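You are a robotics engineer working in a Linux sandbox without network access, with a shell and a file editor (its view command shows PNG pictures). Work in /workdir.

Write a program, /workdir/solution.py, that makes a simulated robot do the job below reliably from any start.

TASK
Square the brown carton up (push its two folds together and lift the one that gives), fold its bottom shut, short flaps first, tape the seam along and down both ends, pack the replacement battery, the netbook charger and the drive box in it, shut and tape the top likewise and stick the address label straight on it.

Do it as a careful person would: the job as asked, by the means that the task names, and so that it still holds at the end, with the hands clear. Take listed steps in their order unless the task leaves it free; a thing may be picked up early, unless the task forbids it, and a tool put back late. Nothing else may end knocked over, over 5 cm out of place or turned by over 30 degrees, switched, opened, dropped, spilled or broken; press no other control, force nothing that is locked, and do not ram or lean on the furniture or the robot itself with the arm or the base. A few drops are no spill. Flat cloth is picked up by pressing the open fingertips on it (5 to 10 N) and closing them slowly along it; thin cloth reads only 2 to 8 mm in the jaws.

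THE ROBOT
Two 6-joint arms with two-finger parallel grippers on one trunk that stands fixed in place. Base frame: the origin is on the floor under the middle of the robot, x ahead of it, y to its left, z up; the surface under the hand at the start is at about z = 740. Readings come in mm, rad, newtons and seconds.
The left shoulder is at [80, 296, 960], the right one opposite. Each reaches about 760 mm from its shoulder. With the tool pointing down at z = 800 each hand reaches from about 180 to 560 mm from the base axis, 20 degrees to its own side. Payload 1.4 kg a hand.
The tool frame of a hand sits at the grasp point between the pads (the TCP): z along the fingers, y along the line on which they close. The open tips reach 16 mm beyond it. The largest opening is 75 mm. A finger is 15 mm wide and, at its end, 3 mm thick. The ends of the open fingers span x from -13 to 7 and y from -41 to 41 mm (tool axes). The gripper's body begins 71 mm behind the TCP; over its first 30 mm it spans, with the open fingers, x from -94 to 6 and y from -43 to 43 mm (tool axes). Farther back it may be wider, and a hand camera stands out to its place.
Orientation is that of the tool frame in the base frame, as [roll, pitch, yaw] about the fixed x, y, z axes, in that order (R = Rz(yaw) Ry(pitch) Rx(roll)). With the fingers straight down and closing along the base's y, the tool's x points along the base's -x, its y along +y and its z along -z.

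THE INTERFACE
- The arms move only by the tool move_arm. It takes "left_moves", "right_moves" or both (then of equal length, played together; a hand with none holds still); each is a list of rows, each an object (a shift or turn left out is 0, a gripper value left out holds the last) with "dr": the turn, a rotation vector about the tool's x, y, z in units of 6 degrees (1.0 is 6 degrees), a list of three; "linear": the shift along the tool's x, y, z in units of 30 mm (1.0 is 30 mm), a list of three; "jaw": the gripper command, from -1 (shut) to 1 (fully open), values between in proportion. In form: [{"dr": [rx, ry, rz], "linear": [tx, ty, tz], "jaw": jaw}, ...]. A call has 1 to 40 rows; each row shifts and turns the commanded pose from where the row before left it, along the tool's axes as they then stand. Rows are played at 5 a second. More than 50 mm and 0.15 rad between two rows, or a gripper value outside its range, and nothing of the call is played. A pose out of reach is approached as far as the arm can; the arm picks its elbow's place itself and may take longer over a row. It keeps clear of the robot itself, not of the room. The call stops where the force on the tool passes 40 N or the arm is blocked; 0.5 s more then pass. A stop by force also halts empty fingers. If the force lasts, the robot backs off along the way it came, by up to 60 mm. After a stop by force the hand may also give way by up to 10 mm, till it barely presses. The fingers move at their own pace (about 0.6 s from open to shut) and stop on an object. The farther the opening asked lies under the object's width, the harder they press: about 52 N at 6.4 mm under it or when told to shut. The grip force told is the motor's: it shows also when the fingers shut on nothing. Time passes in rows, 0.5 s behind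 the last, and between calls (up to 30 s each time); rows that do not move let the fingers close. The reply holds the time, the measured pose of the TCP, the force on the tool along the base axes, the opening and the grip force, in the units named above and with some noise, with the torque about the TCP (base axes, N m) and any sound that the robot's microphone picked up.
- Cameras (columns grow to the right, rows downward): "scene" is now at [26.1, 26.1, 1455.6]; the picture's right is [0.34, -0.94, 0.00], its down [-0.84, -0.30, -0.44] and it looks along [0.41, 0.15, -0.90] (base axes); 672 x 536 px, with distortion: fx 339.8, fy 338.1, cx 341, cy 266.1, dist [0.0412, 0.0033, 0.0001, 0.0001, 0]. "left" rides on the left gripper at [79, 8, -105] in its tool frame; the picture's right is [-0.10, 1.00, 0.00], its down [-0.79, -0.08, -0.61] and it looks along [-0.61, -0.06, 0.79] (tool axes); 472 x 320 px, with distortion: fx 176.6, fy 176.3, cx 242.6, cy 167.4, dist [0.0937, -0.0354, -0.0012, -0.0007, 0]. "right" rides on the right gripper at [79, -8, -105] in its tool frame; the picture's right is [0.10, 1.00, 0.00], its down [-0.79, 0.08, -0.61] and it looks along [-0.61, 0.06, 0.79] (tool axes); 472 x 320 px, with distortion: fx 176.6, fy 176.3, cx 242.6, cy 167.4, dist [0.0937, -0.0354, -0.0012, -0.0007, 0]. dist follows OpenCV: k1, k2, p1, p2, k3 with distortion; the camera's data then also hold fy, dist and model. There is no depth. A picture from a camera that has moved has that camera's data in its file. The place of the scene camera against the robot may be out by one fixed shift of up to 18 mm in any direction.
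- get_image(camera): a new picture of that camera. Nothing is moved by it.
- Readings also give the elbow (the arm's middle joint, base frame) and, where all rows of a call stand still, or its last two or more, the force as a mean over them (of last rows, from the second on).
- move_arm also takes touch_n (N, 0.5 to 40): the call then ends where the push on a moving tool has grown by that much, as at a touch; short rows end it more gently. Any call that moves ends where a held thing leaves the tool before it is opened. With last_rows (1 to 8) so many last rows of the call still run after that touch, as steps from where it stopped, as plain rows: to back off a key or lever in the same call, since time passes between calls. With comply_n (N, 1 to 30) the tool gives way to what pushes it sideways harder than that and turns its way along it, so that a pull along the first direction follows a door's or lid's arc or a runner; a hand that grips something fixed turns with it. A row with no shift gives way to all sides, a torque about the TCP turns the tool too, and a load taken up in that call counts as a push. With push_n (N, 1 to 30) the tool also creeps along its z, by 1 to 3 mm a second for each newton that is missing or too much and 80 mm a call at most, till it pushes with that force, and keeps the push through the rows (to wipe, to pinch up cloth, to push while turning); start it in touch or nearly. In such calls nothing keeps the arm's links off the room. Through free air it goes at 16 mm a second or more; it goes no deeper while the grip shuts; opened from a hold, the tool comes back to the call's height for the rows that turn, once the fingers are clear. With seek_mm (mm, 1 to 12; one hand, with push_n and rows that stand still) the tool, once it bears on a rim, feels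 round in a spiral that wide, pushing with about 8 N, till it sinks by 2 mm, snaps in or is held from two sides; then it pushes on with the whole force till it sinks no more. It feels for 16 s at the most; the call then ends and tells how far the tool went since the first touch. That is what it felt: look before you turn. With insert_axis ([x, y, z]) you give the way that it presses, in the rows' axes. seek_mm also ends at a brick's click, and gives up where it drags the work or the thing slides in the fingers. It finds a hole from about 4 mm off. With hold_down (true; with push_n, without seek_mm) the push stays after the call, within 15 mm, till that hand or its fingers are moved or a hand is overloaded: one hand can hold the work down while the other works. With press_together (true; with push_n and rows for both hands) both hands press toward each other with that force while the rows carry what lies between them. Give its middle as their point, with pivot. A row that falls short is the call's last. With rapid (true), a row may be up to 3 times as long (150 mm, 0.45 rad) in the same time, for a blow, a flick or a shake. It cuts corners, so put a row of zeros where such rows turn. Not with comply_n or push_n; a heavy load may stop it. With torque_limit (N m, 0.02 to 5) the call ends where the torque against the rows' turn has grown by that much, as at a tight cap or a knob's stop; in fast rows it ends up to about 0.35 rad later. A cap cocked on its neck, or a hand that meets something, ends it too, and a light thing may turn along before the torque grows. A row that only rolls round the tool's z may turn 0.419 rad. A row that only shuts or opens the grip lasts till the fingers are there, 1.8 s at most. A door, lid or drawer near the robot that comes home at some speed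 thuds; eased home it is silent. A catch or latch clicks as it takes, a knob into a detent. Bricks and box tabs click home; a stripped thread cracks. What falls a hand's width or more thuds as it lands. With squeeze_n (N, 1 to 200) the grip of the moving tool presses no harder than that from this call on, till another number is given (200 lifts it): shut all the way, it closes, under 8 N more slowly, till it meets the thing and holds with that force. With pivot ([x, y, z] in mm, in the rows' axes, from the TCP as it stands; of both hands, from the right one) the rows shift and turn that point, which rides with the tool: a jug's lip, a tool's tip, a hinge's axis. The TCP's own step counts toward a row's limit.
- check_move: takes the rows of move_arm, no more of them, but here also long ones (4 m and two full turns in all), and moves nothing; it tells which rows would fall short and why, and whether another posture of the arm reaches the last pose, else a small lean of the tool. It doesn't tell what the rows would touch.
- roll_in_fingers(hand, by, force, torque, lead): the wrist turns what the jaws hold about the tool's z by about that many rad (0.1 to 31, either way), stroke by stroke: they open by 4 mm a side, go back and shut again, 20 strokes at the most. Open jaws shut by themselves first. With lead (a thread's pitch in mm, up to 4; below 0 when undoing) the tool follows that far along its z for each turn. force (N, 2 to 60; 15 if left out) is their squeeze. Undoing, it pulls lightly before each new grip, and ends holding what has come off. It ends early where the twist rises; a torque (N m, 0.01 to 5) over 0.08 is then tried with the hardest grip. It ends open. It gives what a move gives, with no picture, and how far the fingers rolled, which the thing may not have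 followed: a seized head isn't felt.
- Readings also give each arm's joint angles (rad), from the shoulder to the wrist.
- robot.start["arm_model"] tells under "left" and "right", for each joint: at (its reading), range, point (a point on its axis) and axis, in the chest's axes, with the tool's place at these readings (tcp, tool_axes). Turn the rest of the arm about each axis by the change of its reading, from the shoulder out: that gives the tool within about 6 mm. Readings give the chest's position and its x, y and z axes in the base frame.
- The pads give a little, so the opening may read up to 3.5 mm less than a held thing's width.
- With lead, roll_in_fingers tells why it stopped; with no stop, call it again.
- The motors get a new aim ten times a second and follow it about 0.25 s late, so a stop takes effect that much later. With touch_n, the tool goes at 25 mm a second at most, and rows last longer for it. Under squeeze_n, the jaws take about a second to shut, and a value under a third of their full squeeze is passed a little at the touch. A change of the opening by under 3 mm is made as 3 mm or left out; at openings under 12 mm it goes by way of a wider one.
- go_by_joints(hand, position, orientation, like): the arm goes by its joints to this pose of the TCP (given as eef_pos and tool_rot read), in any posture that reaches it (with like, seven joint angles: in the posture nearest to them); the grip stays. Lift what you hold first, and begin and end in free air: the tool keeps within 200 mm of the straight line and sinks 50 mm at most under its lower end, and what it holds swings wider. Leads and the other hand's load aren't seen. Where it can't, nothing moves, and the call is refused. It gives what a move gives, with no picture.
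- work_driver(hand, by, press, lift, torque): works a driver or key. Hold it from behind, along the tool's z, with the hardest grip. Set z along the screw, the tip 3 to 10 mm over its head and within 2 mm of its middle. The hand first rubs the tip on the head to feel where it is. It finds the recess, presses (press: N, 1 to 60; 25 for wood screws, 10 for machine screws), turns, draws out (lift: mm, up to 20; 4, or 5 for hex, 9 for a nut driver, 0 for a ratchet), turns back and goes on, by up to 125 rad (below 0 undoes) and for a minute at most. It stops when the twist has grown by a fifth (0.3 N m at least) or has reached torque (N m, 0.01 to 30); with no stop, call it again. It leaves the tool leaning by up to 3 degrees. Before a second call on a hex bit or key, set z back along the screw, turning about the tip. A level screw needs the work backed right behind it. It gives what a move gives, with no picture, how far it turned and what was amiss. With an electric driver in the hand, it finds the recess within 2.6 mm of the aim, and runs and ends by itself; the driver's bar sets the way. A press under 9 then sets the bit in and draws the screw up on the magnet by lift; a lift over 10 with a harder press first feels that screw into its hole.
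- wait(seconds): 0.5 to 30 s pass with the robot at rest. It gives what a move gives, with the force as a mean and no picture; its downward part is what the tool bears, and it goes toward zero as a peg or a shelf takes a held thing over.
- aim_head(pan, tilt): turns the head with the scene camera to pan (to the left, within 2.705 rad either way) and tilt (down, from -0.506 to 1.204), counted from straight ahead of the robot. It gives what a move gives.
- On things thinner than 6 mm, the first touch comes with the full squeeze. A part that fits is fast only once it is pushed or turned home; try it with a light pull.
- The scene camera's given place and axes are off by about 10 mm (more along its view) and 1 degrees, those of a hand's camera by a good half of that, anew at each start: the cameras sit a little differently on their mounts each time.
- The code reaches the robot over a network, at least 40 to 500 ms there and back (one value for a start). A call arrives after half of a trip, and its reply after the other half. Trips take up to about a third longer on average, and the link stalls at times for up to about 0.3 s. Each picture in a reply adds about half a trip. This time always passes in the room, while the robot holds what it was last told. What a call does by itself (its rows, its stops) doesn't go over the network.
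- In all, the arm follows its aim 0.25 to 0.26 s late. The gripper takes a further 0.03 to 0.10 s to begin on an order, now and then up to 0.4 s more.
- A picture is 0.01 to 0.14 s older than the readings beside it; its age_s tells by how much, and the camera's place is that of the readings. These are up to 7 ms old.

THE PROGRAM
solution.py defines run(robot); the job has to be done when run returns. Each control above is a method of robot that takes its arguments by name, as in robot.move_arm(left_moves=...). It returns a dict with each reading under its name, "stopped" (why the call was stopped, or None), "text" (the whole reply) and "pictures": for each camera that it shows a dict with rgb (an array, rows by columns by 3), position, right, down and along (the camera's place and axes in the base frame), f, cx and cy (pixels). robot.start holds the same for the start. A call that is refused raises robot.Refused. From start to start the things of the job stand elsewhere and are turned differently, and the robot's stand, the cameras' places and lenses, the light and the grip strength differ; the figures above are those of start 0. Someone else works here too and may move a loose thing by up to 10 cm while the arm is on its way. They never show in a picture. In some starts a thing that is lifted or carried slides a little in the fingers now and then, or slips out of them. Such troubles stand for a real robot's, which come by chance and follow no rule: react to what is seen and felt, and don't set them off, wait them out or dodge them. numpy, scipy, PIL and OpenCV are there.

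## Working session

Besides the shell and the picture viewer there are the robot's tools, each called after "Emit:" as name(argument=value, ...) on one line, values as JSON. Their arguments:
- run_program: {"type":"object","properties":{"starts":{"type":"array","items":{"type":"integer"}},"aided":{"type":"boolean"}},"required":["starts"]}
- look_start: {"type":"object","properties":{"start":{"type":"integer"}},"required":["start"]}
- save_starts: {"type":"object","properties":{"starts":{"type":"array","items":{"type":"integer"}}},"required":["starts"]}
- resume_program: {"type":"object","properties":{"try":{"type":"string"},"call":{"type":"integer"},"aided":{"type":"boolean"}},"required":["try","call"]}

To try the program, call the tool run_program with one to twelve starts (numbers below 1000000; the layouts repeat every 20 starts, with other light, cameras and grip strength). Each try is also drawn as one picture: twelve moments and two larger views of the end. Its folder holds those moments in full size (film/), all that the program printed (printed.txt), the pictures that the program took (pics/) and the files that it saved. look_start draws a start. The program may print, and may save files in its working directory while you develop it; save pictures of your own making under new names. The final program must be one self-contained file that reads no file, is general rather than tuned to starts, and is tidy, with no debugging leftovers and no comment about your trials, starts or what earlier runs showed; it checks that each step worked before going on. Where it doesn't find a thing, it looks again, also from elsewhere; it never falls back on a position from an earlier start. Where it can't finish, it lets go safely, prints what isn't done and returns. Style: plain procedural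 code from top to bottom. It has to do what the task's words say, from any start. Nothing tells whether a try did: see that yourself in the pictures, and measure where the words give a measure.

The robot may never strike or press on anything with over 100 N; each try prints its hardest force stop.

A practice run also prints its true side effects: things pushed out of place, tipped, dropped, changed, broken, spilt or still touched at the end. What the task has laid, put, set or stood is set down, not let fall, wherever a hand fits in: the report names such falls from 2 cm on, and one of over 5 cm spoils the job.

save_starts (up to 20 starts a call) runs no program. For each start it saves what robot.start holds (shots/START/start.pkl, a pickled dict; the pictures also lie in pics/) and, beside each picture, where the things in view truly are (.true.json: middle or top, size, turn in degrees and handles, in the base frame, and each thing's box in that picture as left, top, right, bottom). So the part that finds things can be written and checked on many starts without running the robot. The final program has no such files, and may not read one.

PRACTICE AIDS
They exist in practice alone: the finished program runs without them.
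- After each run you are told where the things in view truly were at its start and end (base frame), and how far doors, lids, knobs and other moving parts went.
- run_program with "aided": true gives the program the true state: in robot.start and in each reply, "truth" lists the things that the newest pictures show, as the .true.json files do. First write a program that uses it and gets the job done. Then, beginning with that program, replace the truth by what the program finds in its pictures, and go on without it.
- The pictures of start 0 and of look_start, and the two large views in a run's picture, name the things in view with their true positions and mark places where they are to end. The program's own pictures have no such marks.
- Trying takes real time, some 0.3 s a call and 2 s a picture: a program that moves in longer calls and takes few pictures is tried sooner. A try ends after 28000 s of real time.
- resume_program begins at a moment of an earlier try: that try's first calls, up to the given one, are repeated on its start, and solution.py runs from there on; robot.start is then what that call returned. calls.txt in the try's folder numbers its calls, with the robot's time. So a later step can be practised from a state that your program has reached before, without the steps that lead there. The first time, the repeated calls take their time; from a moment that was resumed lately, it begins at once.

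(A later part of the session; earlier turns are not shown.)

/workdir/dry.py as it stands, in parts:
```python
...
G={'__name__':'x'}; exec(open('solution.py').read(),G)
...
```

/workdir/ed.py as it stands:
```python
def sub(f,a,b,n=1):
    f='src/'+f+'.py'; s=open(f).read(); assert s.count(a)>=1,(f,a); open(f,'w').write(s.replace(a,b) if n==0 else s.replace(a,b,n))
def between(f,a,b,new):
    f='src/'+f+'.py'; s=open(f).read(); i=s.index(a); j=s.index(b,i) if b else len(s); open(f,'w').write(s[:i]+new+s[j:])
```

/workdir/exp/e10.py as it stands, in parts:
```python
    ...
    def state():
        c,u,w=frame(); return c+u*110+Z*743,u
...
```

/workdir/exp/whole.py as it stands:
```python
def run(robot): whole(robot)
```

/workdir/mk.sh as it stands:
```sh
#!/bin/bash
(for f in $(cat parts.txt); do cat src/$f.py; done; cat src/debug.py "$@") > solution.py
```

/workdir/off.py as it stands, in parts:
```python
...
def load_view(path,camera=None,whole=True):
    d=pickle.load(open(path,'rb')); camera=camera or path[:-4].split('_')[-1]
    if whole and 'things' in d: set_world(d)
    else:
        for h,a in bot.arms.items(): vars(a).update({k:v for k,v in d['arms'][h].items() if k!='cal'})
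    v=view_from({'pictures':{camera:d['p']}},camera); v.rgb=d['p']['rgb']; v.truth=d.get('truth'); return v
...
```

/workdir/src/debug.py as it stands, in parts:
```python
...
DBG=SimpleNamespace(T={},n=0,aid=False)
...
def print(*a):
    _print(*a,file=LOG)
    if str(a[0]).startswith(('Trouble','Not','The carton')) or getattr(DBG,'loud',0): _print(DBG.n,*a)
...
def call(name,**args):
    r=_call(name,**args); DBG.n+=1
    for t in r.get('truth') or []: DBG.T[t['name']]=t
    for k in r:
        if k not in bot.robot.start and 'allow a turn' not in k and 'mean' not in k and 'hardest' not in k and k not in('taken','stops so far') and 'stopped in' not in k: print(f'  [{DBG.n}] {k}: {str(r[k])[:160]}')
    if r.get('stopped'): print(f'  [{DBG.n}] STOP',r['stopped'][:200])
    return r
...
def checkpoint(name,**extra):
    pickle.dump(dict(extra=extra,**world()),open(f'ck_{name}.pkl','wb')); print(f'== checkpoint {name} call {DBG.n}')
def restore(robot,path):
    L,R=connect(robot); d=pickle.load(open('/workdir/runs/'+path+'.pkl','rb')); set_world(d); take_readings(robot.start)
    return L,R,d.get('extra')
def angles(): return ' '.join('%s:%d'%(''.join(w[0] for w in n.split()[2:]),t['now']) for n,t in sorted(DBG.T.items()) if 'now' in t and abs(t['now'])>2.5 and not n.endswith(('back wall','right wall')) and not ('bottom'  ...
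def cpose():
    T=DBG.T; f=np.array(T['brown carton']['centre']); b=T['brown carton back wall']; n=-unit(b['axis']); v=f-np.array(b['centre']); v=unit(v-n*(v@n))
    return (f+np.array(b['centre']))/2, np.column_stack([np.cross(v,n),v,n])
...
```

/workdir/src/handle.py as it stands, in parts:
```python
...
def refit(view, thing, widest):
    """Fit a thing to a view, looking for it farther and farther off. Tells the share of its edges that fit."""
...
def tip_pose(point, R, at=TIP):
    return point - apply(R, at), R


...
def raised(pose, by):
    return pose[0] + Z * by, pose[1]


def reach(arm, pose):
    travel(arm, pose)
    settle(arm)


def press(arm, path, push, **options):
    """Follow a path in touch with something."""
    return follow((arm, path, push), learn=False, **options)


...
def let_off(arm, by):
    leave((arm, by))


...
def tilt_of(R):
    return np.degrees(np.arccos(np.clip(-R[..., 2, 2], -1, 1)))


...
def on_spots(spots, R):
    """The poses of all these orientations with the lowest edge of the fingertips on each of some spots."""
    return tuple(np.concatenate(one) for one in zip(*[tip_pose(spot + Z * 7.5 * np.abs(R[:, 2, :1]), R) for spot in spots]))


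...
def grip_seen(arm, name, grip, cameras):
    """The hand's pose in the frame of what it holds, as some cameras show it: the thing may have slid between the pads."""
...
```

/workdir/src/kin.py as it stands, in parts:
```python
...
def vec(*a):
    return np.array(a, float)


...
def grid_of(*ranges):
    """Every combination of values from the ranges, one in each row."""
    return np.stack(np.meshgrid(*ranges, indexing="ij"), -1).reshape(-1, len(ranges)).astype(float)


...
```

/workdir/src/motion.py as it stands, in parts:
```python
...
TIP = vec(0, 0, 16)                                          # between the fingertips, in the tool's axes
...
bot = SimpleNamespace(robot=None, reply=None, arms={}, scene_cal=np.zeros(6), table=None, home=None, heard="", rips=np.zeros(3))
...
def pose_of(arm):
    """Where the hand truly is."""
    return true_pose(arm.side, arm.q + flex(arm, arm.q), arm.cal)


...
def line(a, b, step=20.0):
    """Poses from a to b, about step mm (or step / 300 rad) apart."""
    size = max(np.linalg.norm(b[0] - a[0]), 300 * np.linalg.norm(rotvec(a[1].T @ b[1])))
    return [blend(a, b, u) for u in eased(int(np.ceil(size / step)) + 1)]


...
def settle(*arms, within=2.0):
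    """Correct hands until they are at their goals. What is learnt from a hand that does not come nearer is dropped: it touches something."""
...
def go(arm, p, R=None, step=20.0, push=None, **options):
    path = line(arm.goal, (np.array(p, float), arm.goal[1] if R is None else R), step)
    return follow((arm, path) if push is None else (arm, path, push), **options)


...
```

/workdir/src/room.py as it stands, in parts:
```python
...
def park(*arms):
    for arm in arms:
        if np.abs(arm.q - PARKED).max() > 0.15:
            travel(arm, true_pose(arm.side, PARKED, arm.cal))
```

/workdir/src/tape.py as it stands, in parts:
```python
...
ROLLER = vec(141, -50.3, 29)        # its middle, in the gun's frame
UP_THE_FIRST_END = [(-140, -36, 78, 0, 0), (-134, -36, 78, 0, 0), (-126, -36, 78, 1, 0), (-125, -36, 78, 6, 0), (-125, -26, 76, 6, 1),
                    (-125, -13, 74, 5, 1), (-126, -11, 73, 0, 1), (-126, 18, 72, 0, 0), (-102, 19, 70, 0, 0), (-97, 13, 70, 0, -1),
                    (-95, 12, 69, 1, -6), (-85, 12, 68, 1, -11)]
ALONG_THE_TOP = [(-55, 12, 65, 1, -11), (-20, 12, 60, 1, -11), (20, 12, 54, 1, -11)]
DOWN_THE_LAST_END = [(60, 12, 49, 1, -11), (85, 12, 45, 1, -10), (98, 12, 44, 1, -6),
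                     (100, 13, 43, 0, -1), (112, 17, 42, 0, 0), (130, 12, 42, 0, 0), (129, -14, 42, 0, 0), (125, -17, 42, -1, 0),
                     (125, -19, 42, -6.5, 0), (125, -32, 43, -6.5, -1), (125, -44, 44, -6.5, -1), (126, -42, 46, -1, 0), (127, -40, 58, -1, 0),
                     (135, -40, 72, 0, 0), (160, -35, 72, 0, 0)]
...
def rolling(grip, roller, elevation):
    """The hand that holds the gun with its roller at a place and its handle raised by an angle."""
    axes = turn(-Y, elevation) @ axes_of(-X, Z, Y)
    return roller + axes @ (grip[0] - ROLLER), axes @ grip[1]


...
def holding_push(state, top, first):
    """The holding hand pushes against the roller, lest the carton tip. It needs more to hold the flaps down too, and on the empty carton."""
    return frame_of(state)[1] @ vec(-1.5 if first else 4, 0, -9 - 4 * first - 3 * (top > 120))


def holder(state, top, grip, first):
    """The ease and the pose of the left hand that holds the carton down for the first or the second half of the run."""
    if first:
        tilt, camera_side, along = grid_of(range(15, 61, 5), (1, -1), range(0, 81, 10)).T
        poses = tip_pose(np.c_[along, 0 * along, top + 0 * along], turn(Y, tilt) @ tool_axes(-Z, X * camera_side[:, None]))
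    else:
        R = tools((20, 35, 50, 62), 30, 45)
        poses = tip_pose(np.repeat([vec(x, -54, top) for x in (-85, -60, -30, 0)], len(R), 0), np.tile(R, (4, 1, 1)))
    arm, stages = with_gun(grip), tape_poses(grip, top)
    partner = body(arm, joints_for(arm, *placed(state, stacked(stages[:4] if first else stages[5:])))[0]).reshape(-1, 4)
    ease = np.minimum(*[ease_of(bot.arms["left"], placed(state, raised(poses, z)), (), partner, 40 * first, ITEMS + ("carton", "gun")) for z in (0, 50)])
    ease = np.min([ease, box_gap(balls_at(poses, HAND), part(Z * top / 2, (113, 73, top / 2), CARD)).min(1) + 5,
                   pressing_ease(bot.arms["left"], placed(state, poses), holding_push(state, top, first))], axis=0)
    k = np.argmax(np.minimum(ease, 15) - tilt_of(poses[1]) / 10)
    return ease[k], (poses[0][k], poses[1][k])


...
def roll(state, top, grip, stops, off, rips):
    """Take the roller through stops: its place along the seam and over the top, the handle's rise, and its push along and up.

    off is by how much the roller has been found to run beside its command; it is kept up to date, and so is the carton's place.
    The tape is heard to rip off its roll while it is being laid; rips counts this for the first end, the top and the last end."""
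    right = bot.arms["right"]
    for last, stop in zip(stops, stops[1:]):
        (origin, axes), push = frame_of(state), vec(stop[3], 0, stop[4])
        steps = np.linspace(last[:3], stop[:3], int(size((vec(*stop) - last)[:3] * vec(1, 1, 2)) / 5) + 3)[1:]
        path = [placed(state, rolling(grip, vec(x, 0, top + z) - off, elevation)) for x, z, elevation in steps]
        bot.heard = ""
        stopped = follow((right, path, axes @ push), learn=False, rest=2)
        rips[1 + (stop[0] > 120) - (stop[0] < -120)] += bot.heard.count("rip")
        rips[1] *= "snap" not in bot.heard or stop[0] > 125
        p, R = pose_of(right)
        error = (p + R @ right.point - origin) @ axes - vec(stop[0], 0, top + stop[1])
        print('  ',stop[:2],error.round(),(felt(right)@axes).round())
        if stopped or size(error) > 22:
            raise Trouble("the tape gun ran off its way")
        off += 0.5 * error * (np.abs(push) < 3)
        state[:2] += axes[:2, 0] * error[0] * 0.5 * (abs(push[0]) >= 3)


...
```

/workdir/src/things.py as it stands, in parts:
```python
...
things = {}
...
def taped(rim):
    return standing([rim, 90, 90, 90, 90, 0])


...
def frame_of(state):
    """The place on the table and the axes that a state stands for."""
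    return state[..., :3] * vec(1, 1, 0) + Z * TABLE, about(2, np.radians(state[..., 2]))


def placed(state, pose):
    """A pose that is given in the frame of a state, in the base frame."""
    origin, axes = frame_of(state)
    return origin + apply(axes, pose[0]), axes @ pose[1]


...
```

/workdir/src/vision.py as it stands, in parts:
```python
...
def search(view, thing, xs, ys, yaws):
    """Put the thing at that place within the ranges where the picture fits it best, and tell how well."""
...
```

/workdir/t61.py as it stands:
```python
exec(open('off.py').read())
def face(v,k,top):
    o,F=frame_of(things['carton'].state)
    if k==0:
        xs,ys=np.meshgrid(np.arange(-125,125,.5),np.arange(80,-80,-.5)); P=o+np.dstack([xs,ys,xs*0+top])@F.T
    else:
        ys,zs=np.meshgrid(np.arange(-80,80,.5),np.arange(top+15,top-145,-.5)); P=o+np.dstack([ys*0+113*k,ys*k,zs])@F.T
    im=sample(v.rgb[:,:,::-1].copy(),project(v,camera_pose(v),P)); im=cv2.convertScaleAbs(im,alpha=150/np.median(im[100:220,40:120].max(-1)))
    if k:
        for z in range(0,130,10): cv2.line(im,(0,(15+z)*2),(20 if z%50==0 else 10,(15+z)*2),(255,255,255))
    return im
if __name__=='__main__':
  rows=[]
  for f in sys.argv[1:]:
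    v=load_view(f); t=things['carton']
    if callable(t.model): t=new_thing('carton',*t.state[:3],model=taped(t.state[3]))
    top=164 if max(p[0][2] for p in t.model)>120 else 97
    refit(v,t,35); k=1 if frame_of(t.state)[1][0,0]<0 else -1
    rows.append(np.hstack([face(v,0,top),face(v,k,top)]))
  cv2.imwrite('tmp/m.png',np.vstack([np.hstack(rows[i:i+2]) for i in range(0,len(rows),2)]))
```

```bash
cd /workdir && cat > t80.py <<'E'
import sys,re
for d in sys.argv[1:]:
    L=open(d+'/log.txt').read().split('\n'); out=[]; heard=''; on=False; holder=''
    for i,l in enumerate(L):
        if 'heard' in l: heard+=''.join(w.strip()[0] for w in l.split('heard:')[1].split(','))
        m=re.match(r'\s+\((-?\d+), (-?\d+)\) \[(.*?)\] \[(.*?)\]',l)
        if m:
            x,z=int(m[1]),int(m[2]); e=[int(float(v)) for v in m[3].split()]; f=[int(float(v)) for v in m[4].split()]
            if x==60: holder=' '.join(L[j].strip() for j in range(i-4,i) if re.match(r'[\d.]+ \[',L[j])); holder=re.sub(r'\.\d+','',holder)
            if x>=125 and z<-15: out.append('%d,%d,%d/%d%s'%(e[0],e[1],e[2],f[0],heard))
            heard=''
        if l.startswith('rips'): print(d[5:].replace('start',''),l[5:].replace('.','').replace(' ',',').replace(',,',','),holder.replace('  ',' '),'|',' '.join(out[:6])); out=[]
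E
python t80.py runs/099_start* runs/098* | head -40; echo;  python t80.py runs/095_start5[2-7] runs/090_start46 | head -20; cat t78.py
```

```text
099_78 [,2,10,1] 34 [-81. -61 177] | -1,0,2/-3 -6,3,5/-9r -3,4,-5/-8 -2,2,-3/-8 -4,3,-10/0 1,7,-5/-2s
099_78 [,2,12,2] 34 [-77 -61 177] | -1,7,-4/-1 -5,-1,6/-6r -2,-4,4/-6 -1,-1,-1/-6 -2,6,-7/0r 2,4,-4/-1
099_78 [2,0,4] 34 [-79 -61 110] | -1,-1,3/-1r 0,-1,0/-6 0,5,-3/-7r 0,5,-4/-6rsr -3,8,-7/0 1,4,-6/-1
099_78 [2,0,4] 34 [-79 -61 110] | -1,-1,3/-1 0,1,-2/-7r 0,4,-5/-6r 0,4,-5/-6rsr -2,9,-7/0 1,4,-5/0
099_78 [2,9,4] 34 [-78. -61 110] | -2,1,0/0 -1,1,0/-6r 0,3,-5/-5r 0,3,-3/-5r -3,4,-3/0sr 1,9,-8/0
099_80 [2,9,1] 34 [-79 -61 177] | 1,0,1/-2 -4,1,2/-7r -2,2,-3/-6 -1,1,-3/-6 -4,4,-4/-1 0,1,-2/-1s
099_81 [,2,10,1] 34 [-79 -61 177] | 4,-2,2/-3 -5,7,-1/-9r -2,2,-4/-8 0,0,-2/-8 -3,7,-14/0 0,-1,1/-1
099_81 [,2,10,1] 34 [-81 -63 177] | 5,-3,0/-2 -3,3,1/-8r -2,-1,1/-7 -1,0,-3/-6 -3,6,-3/-1 1,2,-5/-1
099_83 [,3,11,2] 50 [-80 -64 174] | 3,-3,2/-3 0,0,2/-9r -2,5,-5/-7r -1,3,-4/-8 -3,3,-2/-2 0,2,-4/-2
099_83 [2,7,4] 50 [-78 -64 107] | 3,-2,-1/-1 4,-3,0/-7r 2,0,0/-7r 1,2,-4/-6r -2,5,-5/0sr 1,4,-4/-1
099_84 [,2,10,3] 50 [-51 -64 174] | 2,-1,1/-2 -2,1,2/-8r -1,2,-2/-8r -1,1,-1/-8r -3,4,-4/-2 -1,1,-2/-2
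099_84 [3,8,3] 34 [-78 -61 110] | 2,-2,2/-3 3,-2,2/-9r 2,2,-5/-7r 1,3,-2/-8r -2,4,-3/-2 0,1,-2/-2
099_85 [2,8,1] 50 [-53. -64 174] | 2,-2,0/-3 -8,5,0/-8r -4,3,-5/-7 -2,1,-3/-8 -4,5,-6/-1s 2,1,-5/-1
099_85 [2,9,1] 34 [-77 -61 177] | 3,-4,4/-3 -5,8,-3/-9r -3,1,-2/-7 -1,0,-2/-7 -3,6,-6/-1s 2,-1,1/-2
099_86 [,2,11,3] 34 [-80 -61 177] | 1,-1,1/-1 -3,2,2/-7r -2,1,-2/-6r -1,1,-5/-6r -4,4,-4/0 0,2,0/-1
099_86 [,2,10,3] 34 [-81 -61 110] | 0,0,0/-1 1,-1,2/-6r 0,2,-1/-6r 0,2,-3/-5r -2,6,-3/0 1,2,-2/-1
099_87 [2,9,0] 50 [-57 -66 174] | 2,-2,0/-2 -15,9,3/-7 -17,7,-1/-5 -16,4,-1/-6 -7,-1,-8/0 -4,-7,4/-1
099_87 [,2,10,1] 50 [-54. -66 174] | 4,-2,-1/-3 -7,8,0/-10r -8,3,-3/-4 -4,1,-7/-4 -4,0,0/1s -4,-4,8/-2
099_88 [2,9,1] 50 [-75 -64 174] | 2,-1,2/-3 -3,1,3/-8r -1,0,-2/-7 -1,0,-1/-7 -2,4,-6/-1 1,1,-4/-1
099_88 [,2,11,2] 34 [-75 -61 177] | 2,-1,0/-3 -2,3,1/-8r -1,-2,2/-7 0,-1,0/-7 -3,5,-7/-1r 1,2,-6/-1
099_88 [2,8,3] 34 [-77 -61 110] | 1,0,0/-2 2,-1,0/-8r 0,-1,2/-7r 1,0,0/-7 -2,5,-4/-1r 2,3,-7/-1
099_91 [,2,11,1] 34 [-80 -61 177] | 2,-3,1/-2 -2,-1,2/-7r -2,3,-4/-6 0,2,-3/-6 -3,7,-7/-1 0,2,-3/-1
099_91 [2,9,1] 34 [-77 -61 177] | 2,-3,2/-3 -4,0,3/-8r -2,2,-5/-6 -1,1,-3/-7 -4,7,-7/-1 1,3,-4/-2
099_91 [2,9,1] 34 [-82. -63 177] | 3,0,0/-3r -2,2,-1/-8 -1,0,-2/-7 -1,0,-2/-6 -3,8,-8/0 1,1,0/-2
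099_92 [2,9,1] 34 [-79 -61 177] | 2,2,-2/-2 -4,3,0/-7r -1,0,-2/-6 -1,1,-1/-7 -3,4,-10/1 0,1,1/-1
099_92 [,2,11,3] 34 [-80 -63 177] | 1,0,0/-2 -3,4,-1/-8r -1,0,-2/-6r -1,1,-1/-7r -3,3,-2/-1 0,0,-2/-1
099_92 [,2,11,3] 20 [-81 -59 112. ] | 1,-3,3/-1 3,-4,2/-6r 1,2,-3/-5r 1,3,-3/-5r -3,11,-7/0 0,0,1/-1
098_70 [,2,11,3] 34 [-80 -61 177] | 0,-3,4/-2 -2,-2,3/-7r -1,2,-3/-7r -1,2,-4/-7r -3,11,-10/-1 1,1,-2/-1

095_52 [,2,12,1] 20 [-83 -59 179. ] | 1,-2,2/-1 -2,2,1/-6r -1,3,-6/-4 0,1,-2/-5 -2,1,1/0 2,1,-1/-1
095_52 [,4,23,2] 20 [-81 -59 179. ] | 2,0,-2/0 -3,3,0/-6r -2,4,-5/-4 0,1,-4/-4 -2,2,1/-1 1,0,0/-1
095_52 [,2,12,2] 20 [-83. -59 112. ] | 1,-1,0/-1 2,1,-4/-4r 1,3,-5/-4 1,4,-3/-4r -2,2,0/0 2,-1,-1/0
095_54 [2,9,3] 34 [-79 -61 177] | 1,0,0/-1 2,0,1/-6r 1,1,-4/-5r 1,1,-1/-5r -2,3,-3/0 2,0,-3/-1
095_54 [,2,10,3] 61 [-76 -66 104] | 0,1,0/-1 1,0,0/-5r 0,0,-2/-4r 1,2,-1/-5r -2,3,-2/0 2,2,-3/-1
095_55 [2,9,3] 34 [-79 -61 177] | 2,-1,2/-1 -3,3,0/-5r -2,3,-5/-5r -1,2,-4/-5r -2,4,-4/0 1,0,-2/0
095_55 [2,9,3] 34 [-77 -61 110] | 0,2,-1/-2 1,1,-1/-5r 0,1,-3/-5r 0,1,-2/-4r -2,4,-1/-1 1,1,-2/-1
095_56 [,2,10,2] 50 [-75 -64 174] | 0,2,-2/-1 -3,4,0/-6r -1,1,-3/-5 -1,1,-2/-5r -3,2,-1/-1 0,-1,-2/-1
095_56 [,2,12,3] 34 [-77 -61 110] | 1,1,0/-2 1,1,-1/-6r 1,2,-5/-4r 0,3,-4/-4r -2,3,1/-1 1,2,-3/0
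095_57 [,2,11,3] 50 [-77 -64 174] | -1,0,2/-1 -2,2,2/-6r -2,2,-4/-4r 0,1,-3/-5r -3,3,-3/0 1,0,-4/0
095_57 [,2,12,3] 34 [-79. -61 110] | -1,-1,3/-1r 0,0,-2/-4 0,4,-2/-5r 0,2,-1/-5r -2,4,-5/0 1,1,-3/0
090_46 [,2,10,2] 34 [-80. -61 177] | 2,-1,0/-5 -2,1,2/-9r -1,2,-3/-8r -1,2,-3/-8 -3,-1,-3/-3 0,3,-3/-4
090_46 [2,8,3] 50 [-57 -66 107] | 1,-2,2/0 2,-3,2/-4r 1,3,-2/-4r 1,2,-2/-4r -2,4,-1/-1 1,1,-3/-1
exec(open('t61.py').read().split("if __name__")[0])
import re,glob
tiles=[]
for d in sys.argv[1:]:
    log=open(d+'/log.txt').read(); m=re.search(r'checkpoint 8 call (\d+)',log)
    if not m: continue
    n=int(m[1]); f=max((f for f in glob.glob(d+'/v*_scene.pkl') if int(re.search(r'v(\d+)_',f)[1])<=n),key=lambda f:int(re.search(r'v(\d+)_',f)[1]))
    v=load_view(f); t=things['carton']; refit(v,t,35); k=1 if frame_of(t.state)[1][0,0]<0 else -1
    im=face(v,k,164)[:200,40:280].copy(); r=re.findall(r'rips \[(.*?)\]',log[:m.start()])[-1]
    cv2.putText(im,d[5:].replace('start','')+' '+r.replace('.','').replace('  ',' '),(5,192),0,.55,(255,255,255),1)
    for z in range(0,90,10): cv2.line(im,(0,(15+z)*2),(20 if z%50==0 else 10,(15+z)*2),(255,255,255))
    tiles.append(im)
while len(tiles)%6: tiles.append(tiles[0]*0)
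cv2.imwrite('tmp/m.png',np.vstack([np.hstack(tiles[i:i+6]) for i in range(0,len(tiles),6)]))
```

```bash
cd /workdir && export OMP_NUM_THREADS=1 && cat > t81.py <<'E'
exec(open('t61.py').read().split("if __name__")[0])
import re,glob
tiles=[]; num=lambda f:int(re.search(r'v(\d+)_',f)[1])
for d in sys.argv[1:]:
    log=open(d+'/log.txt').read(); m=re.search(r'rips \[(.*?)\].*?#(\d+)',log,re.S)
    if not m: continue
    n=int(m[2]); f=min((f for f in glob.glob(d+'/v*_scene.pkl') if num(f)>n),key=num)
    v=load_view(f); t=things['carton']; t.model=taped(161); t.state=t.state[:3]; refit(v,t,125); k=1 if frame_of(t.state)[1][0,0]<0 else -1
    im=face(v,k,164)[:200,40:280].copy(); r=m[1]
    cv2.putText(im,d[5:].replace('start','')+' '+r.replace('.','').replace('  ',' '),(5,192),0,.55,(255,255,255),1)
    for z in range(0,90,10): cv2.line(im,(0,(15+z)*2),(20 if z%50==0 else 10,(15+z)*2),(255,255,255))
    tiles.append(im)
while len(tiles)%6: tiles.append(tiles[0]*0)
cv2.imwrite('tmp/m.png',np.vstack([np.hstack(tiles[i:i+6]) for i in range(0,len(tiles),6)]))
E
python t81.py runs/099_start* runs/098* | tail -3
```

```text
   fit carton scene 0.55 0.57 0.59 [425.9  68.3 169.9]
   fit carton scene 0.47 0.49 0.49 [418.6 109.8 172.9]
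   fit carton scene 0.62 0.62 0.62 [405.1 117.2 175.3]
```

View /workdir/tmp/m.png

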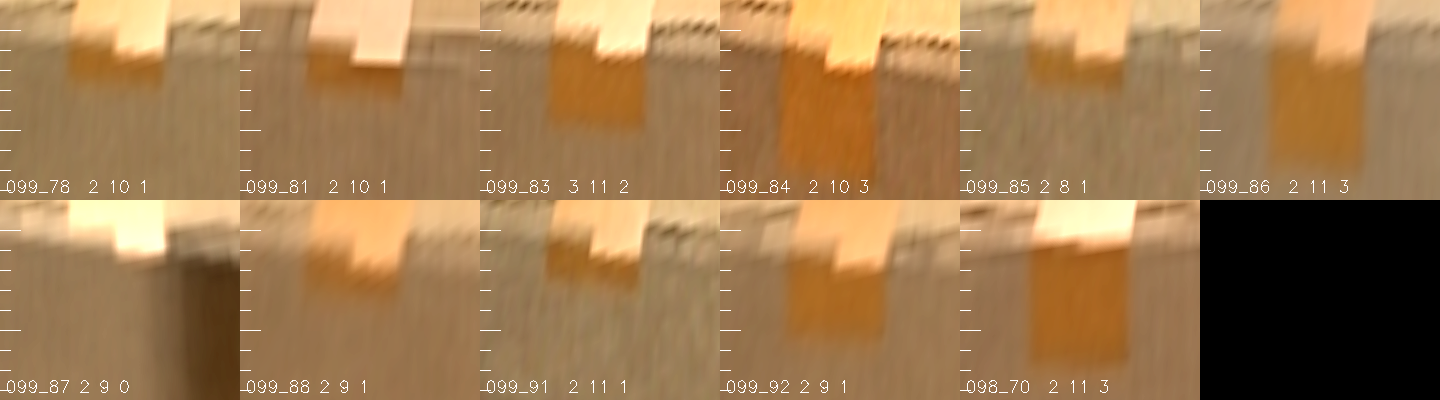

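```bash
cd /workdir && grep -n -A6 '"gun"' src/things.py | cut -c1-220 | head -14; awk '/===== 7/,/^rips/' runs/099_start91/log.txt | grep -n "heard\|(1[0-9][0-9]," | tail -16 | cut -c1-70; ls runs/099_start91/v4[3-9]*pkl | tr '\n' ' '
```

```text
23:    "gun": [part((35.4, 9, 29.4), (53.4, 53.4, 24.4), ROLL, 53.4), part((35.2, 9.1, 54.4), (37.3, 37.3, 0.5), RED, 37.3),
24-            part((-89.2, -18, 29.9), (64.6, 10.1, 14.3), RED, 5), part((141, -50.3, 28), (11.7, 11.7, 27.5), DARK, 11.7),
25-            part((110, -33, 28), (28, 22, 27), UNSEEN, 15), part((-15, -5, 3), (30, 30, 3), UNSEEN, 10)],
26-    "leaflet": [part((0, -28, 133), (210, 149, 1), PAPER, 0.5, turn(X, 63))],
27-    "carton": [part((140.8, 0, 6.3), (109.8, 116.2, 5.8), CARD), part((-39.6, 0, 3.7), (70.7, 114.6, 3.5), CARD),
28-               part((30, 79.5, 12), (2.9, 33, 0.1), DARK), part((30, -80, 12), (2.9, 33, 0.1), DARK)],
29-}
38:  [495] heard: rip, rip
40:  [496] heard: rip
42:   (100, 13) [ 1.  4. -1.] [-1. -1. -1.]
43:   (112, 17) [-1. -0.  4.] [-1. -1. -1.]
44:   (130, 12) [ 0. -3.  5.] [-1. -1. -1.]
45:   (129, -14) [ 0. -2.  2.] [-1. -1. -1.]
46:   (125, -17) [ 2. -3.  1.] [-2. -0. -1.]
47:  [502] heard: rip
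48:   (125, -19) [-2. -1.  2.] [-7. -1. -1.]
49:   (125, -32) [-2.  3. -4.] [-6.  0. -0.]
50:   (125, -44) [-0.  2. -3.] [-6.  0. -0.]
51:   (126, -42) [-3.  7. -7.] [-1. -0.  1.]
52:   (127, -40) [ 0.  2. -3.] [-1. -1. -0.]
53:  [507] heard: snap
54:   (135, -40) [ 3. -2.  5.] [-1. -2. -2.]
55:   (160, -35) [-2.  0. -1.] [-0. -1. -1.]
runs/099_start91/v432_right.pkl runs/099_start91/v436_scene.pkl runs/099_start91/v440_right.pkl runs/099_start91/v454_scene.pkl runs/099_start91/v461_right.pkl runs/099_start91/v463_left.pkl runs/099_start91/v465_scene.pkl 
```

```bash
cd /workdir && cat > exp/w1.py <<'E'
def wshow(tag,state):
    r=call('get_image',camera='scene'); c,C=cpose(); o,F=frame_of(state); g=DBG.T['red tape gun']; R=bot.arms['right']; p,A=pose_of(R); L=bot.arms['left']
    print(tag,'carton',(c-o)@F,'n',(C[:,2]@F*1000).round(),'gun',(g['centre']-o)@F,g['yaw'],g['tilt'],g.get('foot_top_z'),'roller',(p+A@R.point-o)@F,'L',(pose_of(L)[0]-o)@F,angles())
def run(robot):
    left,right,_=restore(robot,'099_start91/v465_scene'); DBG.aid=True
    carton=things['carton']; top,grip=164,bot.grip; state=carton.state[:3].copy()
    second=placed(state, holder(state, top, grip, False)[1])
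    grip = grip_seen(right, "gun", grip, ("right", "left", "scene"))
    right.point = (ROLLER - grip[0]) @ grip[1]
    for x, z in ((-150, -56), (-140, -36)):
        go(right, *placed(state, rolling(grip, vec(x, 0, top + z), 78)), step=7)
    settle(right, within=3)
    off, rips = np.zeros((2, 3))
    roll(state, top, grip, UP_THE_FIRST_END, off, rips)
    let_off(left, Z * 45); left.jaw = 0; park(left)
    roll(state, top, grip, UP_THE_FIRST_END[-1:] + ALONG_THE_TOP, off, rips)
    reach(left, raised(second, 30))
    go(left, *second, step=6, learn=False)
    press(left, [second] * 5, holding_push(state, top, False), slack=True)
    roll(state, top, grip, ALONG_THE_TOP[-1:] + DOWN_THE_LAST_END[:7], off, rips)
    checkpoint('w',state=state,off=off,grip=grip,second=second); DBG.loud=1; print('ck')
    wshow('a',state)
    for k in range(6,11):
        roll(state, top, grip, DOWN_THE_LAST_END[k:k+2], off, rips); wshow('',state)
E
./mk.sh exp/w1.py
```

```text
(no output)
```

Emit:
resume_program(try="099_start91", call=465, aided=true)

```text
start 91: the program ran to its end; ended at 1010 s after 53 calls; force stops 0; side effects: spares carton back bottom is still touched; tape gun is still touched; picture: runs/100_start91/film.png
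truly, at the start (base frame, mm): brown carton middle [479.0, -156.0, 742.0], turned -94.0 degrees; replacement battery middle [404.0, 262.0, 749.0], turned -84.0 degrees; brown carton inside top [440.0, -153.0, 813.0], turned -94.0 degrees; netbook charger middle [456.0, 55.0, 754.0], turned -30.0 degrees; drive box middle [546.0, 187.0, 751.0], turned 164.0 degrees; address label middle [663.0, -297.0, 815.0], turned -96.0 degrees; brown carton front bottom flap middle [398.0, -150.0, 742.0], turned to 0.0 degrees (shut 90.0, open 0.0); brown carton left bottom flap middle [404.0, -111.0, 748.0], turned to 0.0 degrees (shut 90.0, open 0.0); brown carton back bottom flap middle [389.0, -290.0, 751.0], turned to 0.0 degrees (shut 90.0, open 0.0); brown carton left wall middle [482.0, -116.0, 748.0], turned to 2.0 degrees (shut 90.0, open 0.0); brown carton back wall middle [470.0, -295.0, 751.0], turned to 178.0 degrees (shut 90.0, open 0.0); brown carton left top flap middle [559.0, -120.0, 748.0], turned to 0.0 degrees (shut 90.0, open 0.0); brown carton front top flap middle [560.0, -161.0, 742.0], turned to 0.0 degrees (shut 90.0, open 0.0); brown carton back top flap middle [551.0, -300.0, 751.0], turned to 0.0 degrees (shut 90.0, open 0.0)
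truly, at the end (base frame, mm): brown carton middle [414.0, -5.0, 856.0], turned -12.0 degrees; replacement battery middle [601.0, 185.0, 749.0], turned -84.0 degrees; brown carton inside top [429.0, 65.0, 896.0], turned -12.0 degrees; netbook charger middle [298.0, -222.0, 754.0], turned -91.0 degrees; drive box middle [499.0, 208.0, 751.0], turned 89.0 degrees; address label middle [663.0, -297.0, 815.0], turned -96.0 degrees; brown carton right bottom flap middle [507.0, 50.0, 898.0], turned to 90.0 degrees (shut 90.0, open 0.0); red tape gun middle [250.0, 120.0, 992.0], turned -16.0 degrees; brown carton back bottom flap middle [443.0, 99.0, 902.0], turned to 90.3 degrees (shut 90.0, open 0.0); brown carton back wall middle [451.0, 134.0, 856.0], turned to 92.7 degrees (shut 90.0, open 0.0); brown carton front bottom flap middle [422.0, 30.0, 902.0], turned to 90.3 degrees (shut 90.0, open 0.0); brown carton back top flap middle [450.0, 133.0, 775.0], turned to 2.2 degrees (shut 90.0, open 0.0); brown carton left bottom flap middle [358.0, 79.0, 898.0], turned to 90.0 degrees (shut 90.0, open 0.0); brown carton left wall middle [323.0, 88.0, 856.0], turned to 87.3 degrees (shut 90.0, open 0.0); brown carton front top flap middle [414.0, -5.0, 775.0], turned to 0.5 degrees (shut 90.0, open 0.0); brown carton left top flap middle [324.0, 88.0, 779.0], turned to 1.3 degrees (shut 90.0, open 0.0)
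truly, parts that move: brown carton front bottom flap turns from 90 (shut) to 0 (open) degrees: 0 at the start, -0.9 to 90.4 on the way, 90.3 at the end; brown carton left bottom flap turns from 90 (shut) to 0 (open) degrees: 0 at the start, 0 to 150.2 on the way, 90 at the end; brown carton back bottom flap turns from 90 (shut) to 0 (open) degrees: 0 at the start, -8.2 to 90.4 on the way, 90.3 at the end; brown carton left wall turns from 90 (shut) to 0 (open) degrees: 2 at the start, 2 to 135 on the way, 87.3 at the end; brown carton back wall turns from 90 (shut) to 0 (open) degrees: 178 at the start, 45 to 178 on the way, 92.7 at the end; brown carton left top flap turns from 90 (shut) to 0 (open) degrees: 0 at the start, 0 to 3 on the way, 1.3 at the end; brown carton front top flap turns from 90 (shut) to 0 (open) degrees: 0 at the start, -0.9 to 2.6 on the way, 0.5 at the end; brown carton back top flap turns from 90 (shut) to 0 (open) degrees: 0 at the start, 0 to 2.2 on the way, 2.2 at the end
507 ck
508 a carton [ -4.3   4.2 116. ] n [    0.     0. -1000.] gun [198.6   2.2 281. ] -14.0 91 [873.0, 1169.0] roller [129.3   0.4 149.8] L [-82.7 -59.6 180.5] lw:87
509    (125, -17) [ 2. -2.  1.] [-1.  0.  0.]
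510  carton [ -4.3   4.2 116. ] n [    0.     0. -1000.] gun [195.7   1.4 280. ] -14.0 91 [871.0, 1168.0] roller [126.8  -1.8 148.3] L [-82.7 -59.6 180.5] lw:87
511   [511] heard: rip
511    (125, -19) [-2.  1.  2.] [-7. -1. -0.]
512  carton [ -7.    8.8 116. ] n [    0.     0. -1000.] gun [193.1   3.5 279. ] -15.0 91 [871.0, 1167.0] roller [123.9   0.8 147.2] L [-82.5 -59.8 180.7] lw:87
513   [513] heard: rip
513    (125, -32) [-1.  2. -2.] [-6.  0. -0.]
514  carton [ -6.5   8.8 116. ] n [    0.     0. -1000.] gun [191.5   4.  262. ] -15.0 90 [854.0, 1150.0] roller [124.4   1.8 129.6] L [-82.2 -59.8 180.6] lw:87
515    (125, -44) [-0.  0. -2.] [-6.  0. -0.]
516  carton [ -6.3   8.8 116. ] n [    0.     0. -1000.] gun [190.3   1.5 251. ] -15.0 90 [842.0, 1141.0] roller [124.8   0.2 118. ] L [-82.  -59.8 180.6] lw:87
517   [517] heard: rip
517    (126, -42) [-3.  6. -5.] [-0.  0.  1.]
518  carton [ -6.3   8.8 116. ] n [    0.     0. -1000.] gun [184.4   4.  252. ] -16.0 89 [839.0, 1144.0] roller [123.1   6.1 116.7] L [-81.7 -59.8 180.6] lw:87
```

```bash
cd /workdir && export OMP_NUM_THREADS=1 OPENBLAS_NUM_THREADS=1 && cat > tmp/e.py <<'E'
from ed import *
sub('tape','''        poses = tip_pose(np.repeat([vec(x, -54, top) for x in (-85, -60, -30, 0)], len(R), 0), np.tile(R, (4, 1, 1)))''',
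'''        poses = on_spots(grid_of((-90, -65), (0, -20, -50), (top - 3,)), R)''')
sub('tape','''    k = np.argmax(np.minimum(ease, 15) - tilt_of(poses[1]) / 10)''','''    k = np.argmax(np.minimum(ease, 15) - tilt_of(poses[1]) / 10 - np.abs(poses[0] + poses[1] @ TIP)[:, 1] / 5)''')
sub('tape','''first or the second half of the run."""''','''first or the second half of the run.

    It stays near the seam, or the roller's push would turn the carton about it."""''')
sub('tape','rips[1] *= "snap" not in bot.heard or stop[0] > 125','rips[1] *= "snap" not in bot.heard or stop[0] > 120')
sub('tape','-6.5','-6',0)
E
PYTHONPATH=. python tmp/e.py && ./mk.sh exp/whole.py && cat > t82.py <<'E'
import sys,pickle,glob,numpy as np,time
exec(open('dry.py').read().split("DBG.dry=1")[0])
globals().update({k:v for k,v in G.items() if k not in('print','__name__')})
for d in sys.argv[1:]:
    restore(None,d+'/ck_7'); s=bot.work; out=[]
    for top in (164,97):
        e,(p,R)=holder(s,top,bot.grip,False); out+=['e %.0f'%e,(p+R@TIP).round(),(R[:,2]*10).round()]
    print(d[-2:],s,*out)
E
python t82.py runs/../099_start{78,80,81,83,84,85,87,88,91,92} 095_start{54,55,56,57,59} 2>&1 | sed 's/runs\/\.\.\///' | tail -20
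```

```text
Traceback (most recent call last):
  File "/workdir/t82.py", line 5, in <module>
    restore(None,d+'/ck_7'); s=bot.work; out=[]
    ~~~~~~~^^^^^^^^^^^^^^^^
  File "<string>", line 22, in restore
FileNotFoundError: [Errno 2] No such file or directory: '/workdir/runs/099_start78/ck_7.pkl'
```

```bash
cd /workdir && sed -n '120,175p' src/square.py; awk '/===== 2/,0' runs/099_start90/log.txt | cut -c1-160 | head -60
```

```text
        if locate("carton", "right") < 20:
            break
    state = carton.state.copy()
    along = frame_of(state)[1][:, 0]

    def both(left_pose, right_pose, force=0.0, hold=0, down=0):
        ends = placed(state, left_pose), placed(state, right_pose)
        follow(*[(arm, line(arm.goal, end, 4) + [end] * hold, along * force * way - Z * down)
                 for arm, end, way in zip((left, right), ends, (1, -1))], learn=False, rest=2)

    def height(arm):
        p, R = pose_of(arm)
        return (p + R @ arm.point)[2] - TABLE

    def closed_in():
        """By how much the hands are nearer each other than they would be on the folds."""
        return (right.goal[0] - pose_of(right)[0] - left.goal[0] + pose_of(left)[0]) @ along

    def give_up():
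        follow(*[(arm, [pose_of(arm)] * 3, np.zeros(3)) for arm in (left, right)], learn=False)
        go(right, *placed(state, at_right_fold(0, 5, high)), step=6, learn=False)
        leave((right, along * 12 + Z * 45), (left, -along * 12 + Z * 45))
        right.point = TIP
        return False

    follow((left, line(left.goal, placed(state, at_left_fold(-7, 15)), 10)), (right, line(right.goal, placed(state, at_right_fold(0, 7, 15)), 10)))
    settle(left, right)
    both(at_left_fold(-8, -7), tip_pose(vec(259, 0, -8), turn(Y, 24) @ CAMERA_NEAR, OUTER_TIP), 0, 2, 3); print('   touch',height(left),height(right))
    low, high = height(left) + 1.5, height(right) + 8
    both(at_left_fold(-7, low + 3), at_right_fold(0, 7, high + 3))
    both(at_left_fold(-6, low), at_right_fold(0, 6, high))
    settle(left, right, within=1.0); print('   at',height(left),height(right))
    for push, lift in ((6, 0), (force - 1, 0), (force, 10), (force, 20)):
        both(at_left_fold(0, low), at_right_fold(0, 0, high + lift), push, 2)
        cshow('lift %.0f h %.1f %.1f'%(closed_in(),height(left),height(right)),DBG.aid)
        if closed_in() > 25:
            return give_up()
    last, level = 10, high - 6
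    for angle, push, down in ((15, 14, 0), (25, 8, 0), (45, 6, 0), (70, 5, 0), (90, 5, 0.6), (100, 6, 2)):
        way = frame_of(state)[1] @ unit(unit(-220 * X - 140 * turn(-Y, angle)[:, 0]) - Z * down)
        path = [placed(state, at_right_fold(a, 0, level)) for a in np.arange(last + 2.5, angle + 1, 2.5)]
        follow((left, [left.goal] * len(path), -along * push * (way @ along)), (right, path, way * push), learn=False)
        last = angle
        cshow('th%d'%angle,DBG.aid); brief(right); brief(left)
        if angle == 45 and abs(closed_in()) > 25:
            return give_up()
    let_off(left, -along * 25 + Z * 40)
    go(left, left.goal[0] - along * 90 + Z * 70 - X * 40)
    press(right, [placed(state, at_right_fold(a, 0, level)) for a in np.arange(102.5, 139, 2.5)], -Z * 5)
    cshow('over',DBG.aid); brief(right)
    call("wait", seconds=3)
    press(right, [placed(state, at_right_fold(a, 0, level)) for a in np.arange(135, 92, -2.5)], -Z)
    let_off(right, along * 15 + Z * 50)
    right.point = TIP
    new_thing("carton", *state, 161, 0, 0, 0, 0, 0, model=lying)
    return has_changed(carton)
===== 2 square the carton up t 320.9
   fit leaflet scene 0.58 [815.  213.7 -90.8]
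shove [387.5  68.  -78. ] [387.5  48.  -78. ] 22 [(array([-30.,  28.,  25.]), np.float64(0.0)), (array([170., -28.,  25.]), np.float64(0.0))]
   fit carton right 0.55 0.48 0.53 [382.8  70.2 -77.9]
#139 shoved c [406. -11. 746.] -78.0 n [99 16  0] 
   fit carton right 0.62 0.45 0.28 [398.   48.7 -81.6]
   fit carton right 0.48 0.46 0.46 [394.   53.1 -80.7]
   touch 3.2412908935458518 1.4907002029090108
   at 4.49443090954901 9.262980566443389
#161 lift 1 h 6.4 9.5 c [406. -10. 746.] -78.0 n [99 16  0] 
#163 lift 0 h 4.7 8.9 c [407. -10. 747.] -78.0 n [99 17  0] 
#165 lift -0 h 4.8 20.2 c [407.  -9. 750.] -78.0 n [99 17  0] 
#167 lift 0 h 4.6 30.8 c [408.  -9. 754.] -78.0 n [99 17  0] 
#169 th15 c [407.  -9. 756.] -78.0 n [99 17  0] 
    r p [ 434.1 -173.8  800.7] err [ 3.3 -3.  -2. ] [-0.5 -0.7  0.2] felt [-2.7 13.9 -0.8] F [  4. -15.  -3.] w 50.7
    l p [372.1 171.5 759. ] err [-2.3 -1.   0.4] [-0.4  0.3 -0.5] felt [  2.6 -13.5  -0.3] F [-1. 13.  4.] w 0.0
#171 th25 c [406.  -8. 763.] -78.0 n [99 17  0] 
    r p [ 432.4 -170.9  820.4] err [ 3.  -8.5 -4.6] [-1.7 -0.5 -0.4] felt [-1.8  9.1 -0. ] F [ 2. -9. -3.] w 50.3
    l p [373.2 171.  759.6] err [-1.2 -1.5  1. ] [-0.8  0.2 -0.3] felt [ 1.5 -7.4 -0.4] F [-1.  9.  6.] w 0.0
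#173 th45 c [405.  -4. 778.] -78.0 n [99 16  0] 
    r p [ 429.3 -158.3  859.8] err [  4.6 -24.4  -2.3] [-5.  -0.8 -0.6] felt [-1.6 10.2 -2.3] F [  2. -11.  -2.] w 50.7
    l p [373.2 171.3 759.5] err [-1.2 -1.2  0.9] [-0.9  0.3 -0.1] felt [ 1.1 -5.2 -0.5] F [-2.  8.  6.] w 0.0
#175 th70 c [404.   2. 792.] -78.0 n [99 15  0] 
    r p [ 424.5 -134.4  895.9] err [  8.2 -51.9   4.6] [-10.6  -1.5  -0.6] felt [-2.1 13.5 -5.5] F [ -2. -16.   4.] w 51.0
    l p [373.6 174.7 760.3] err [-0.8  2.2  1.7] [0.5 0.1 0.2] felt [ 0.9 -5.9 -1.6] F [0. 8. 1.] w 0.0
#177 th90 c [402.   7. 798.] -78.0 n [99 14  0] 
    r p [ 418.7 -118.9  907.1] err [ 10.3 -84.3  10.3] [-17.4  -0.8  -0.2] felt [-2.7 16.6 -7.6] F [ -5. -22.   6.] w 51.3
    l p [373.3 178.1 759.7] err [-1.   5.6  1.1] [1.  0.6 0.6] felt [ 1.1 -5.6 -2.6] F [-7.  9.  7.] w 0.0
#179 th100 c [402.  12. 802.] -78.0 n [99 15  0] lw:13
    r p [ 415.9 -109.6  906.6] err [ 11.4 -99.   12. ] [-19.6   0.1   0. ] felt [-2.5 16.6 -8.9] F [ -2. -24.   9.] w 51.0
    l p [373.2 182.6 758.4] err [-1.2 10.1 -0.2] [2.1 0.7 0.4] felt [ 1.2 -6.  -3.3] F [-7.  9.  7.] w 0.0
#183 over c [402.  13. 752.] -78.0 n [98 20  0] lw:6
    r p [386.5  62.2 827.5] err [ -5.1  -5.1 -23.8] [-2.3  2.1 -0.4] felt [0.7 0.2 1.8] F [-2. -2. -0.] w 49.6
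   fit carton scene 0.22 0.18 0.19 [391.5  55.8 -81.1 161.   -6.7   0.5   9.1  -0.9   5.4]
   fit carton scene 0.33 0.69 [386.4  97.2 -78.9]
   fit carton scene 0.69 [386.7  97.  -79. ]
shove [386.7  97.  -79. ] [356.7  77.  -79. ] 22 [(array([-30.,  28.,  25.]), np.float64(0.0)), (array([170.,  28.,  25.]), np.float64(0.0))]
   fit carton right 0.34 0.19 0.19 [386.9  99.  -78.7]
   fit carton scene 0.64 [386.4  97.  -78.9]
shove [386.4  97.  -78.9] [356.4  77.  -78.9] 22 [(array([-30.,  28.,  25.]), np.float64(0.0)), (array([170.,  28.,  25.]), np.float64(0.0))]
   fit carton right 0.31 0.25 0.23 [386.   95.1 -77.6]
   fit carton scene 0.69 [386.5  97.1 -78.9]
shove [386.5  97.1 -78.9] [356.5  77.1 -78.9] 22 [(array([-30.,  28.,  25.]), np.float64(0.0)), (array([170.,  28.,  25.]), np.float64(0.0))]
   fit carton right 0.29 0.23 0.23 [386.7  96.6 -77.3]
   fit carton right 0.33 0.25 0.23 [387.7 101.6 -77.1]
   fit carton scene 0.68 [386.5  97.2 -79. ]
   fit carton right 0.35 0.30 0.22 [385.4  99.8 -79.1]
   fit carton scene 0.64 [386.5  97.2 -79. ]
   fit carton right 0.39 0.30 0.24 [389.2 101.  -77.5]
   fit carton scene 0.66 [386.4  97.1 -79. ]
   touch 3.1984101489929344 2.0330952058761795
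   at 4.9412658665347635 9.153601276207837
#274 lift 4 h 5.4 11.8 c [404.  13. 752.] -78.0 n [98 21  0] lw:6
#276 lift 3 h 4.5 10.7 c [404.  13. 752.] -78.0 n [98 20  0] lw:6
#278 lift 83 h 6.0 99.3 c [392.  72. 820.] -78.0 n [98 21  0] lw:104
   fit carton scene 0.25 0.34 0.16 0.41 [ 518.7   56.  -173.5]
Trouble: the carton is not to be seen
   fit leaflet scene 0.58 [815.7 213.7 -90.6]
   fit feeder scene 0.64 [622.   -7.8 -78.4]
   fit carton scene 0.18 0.31 0.16 [383.5  47.6 -82.8]
```

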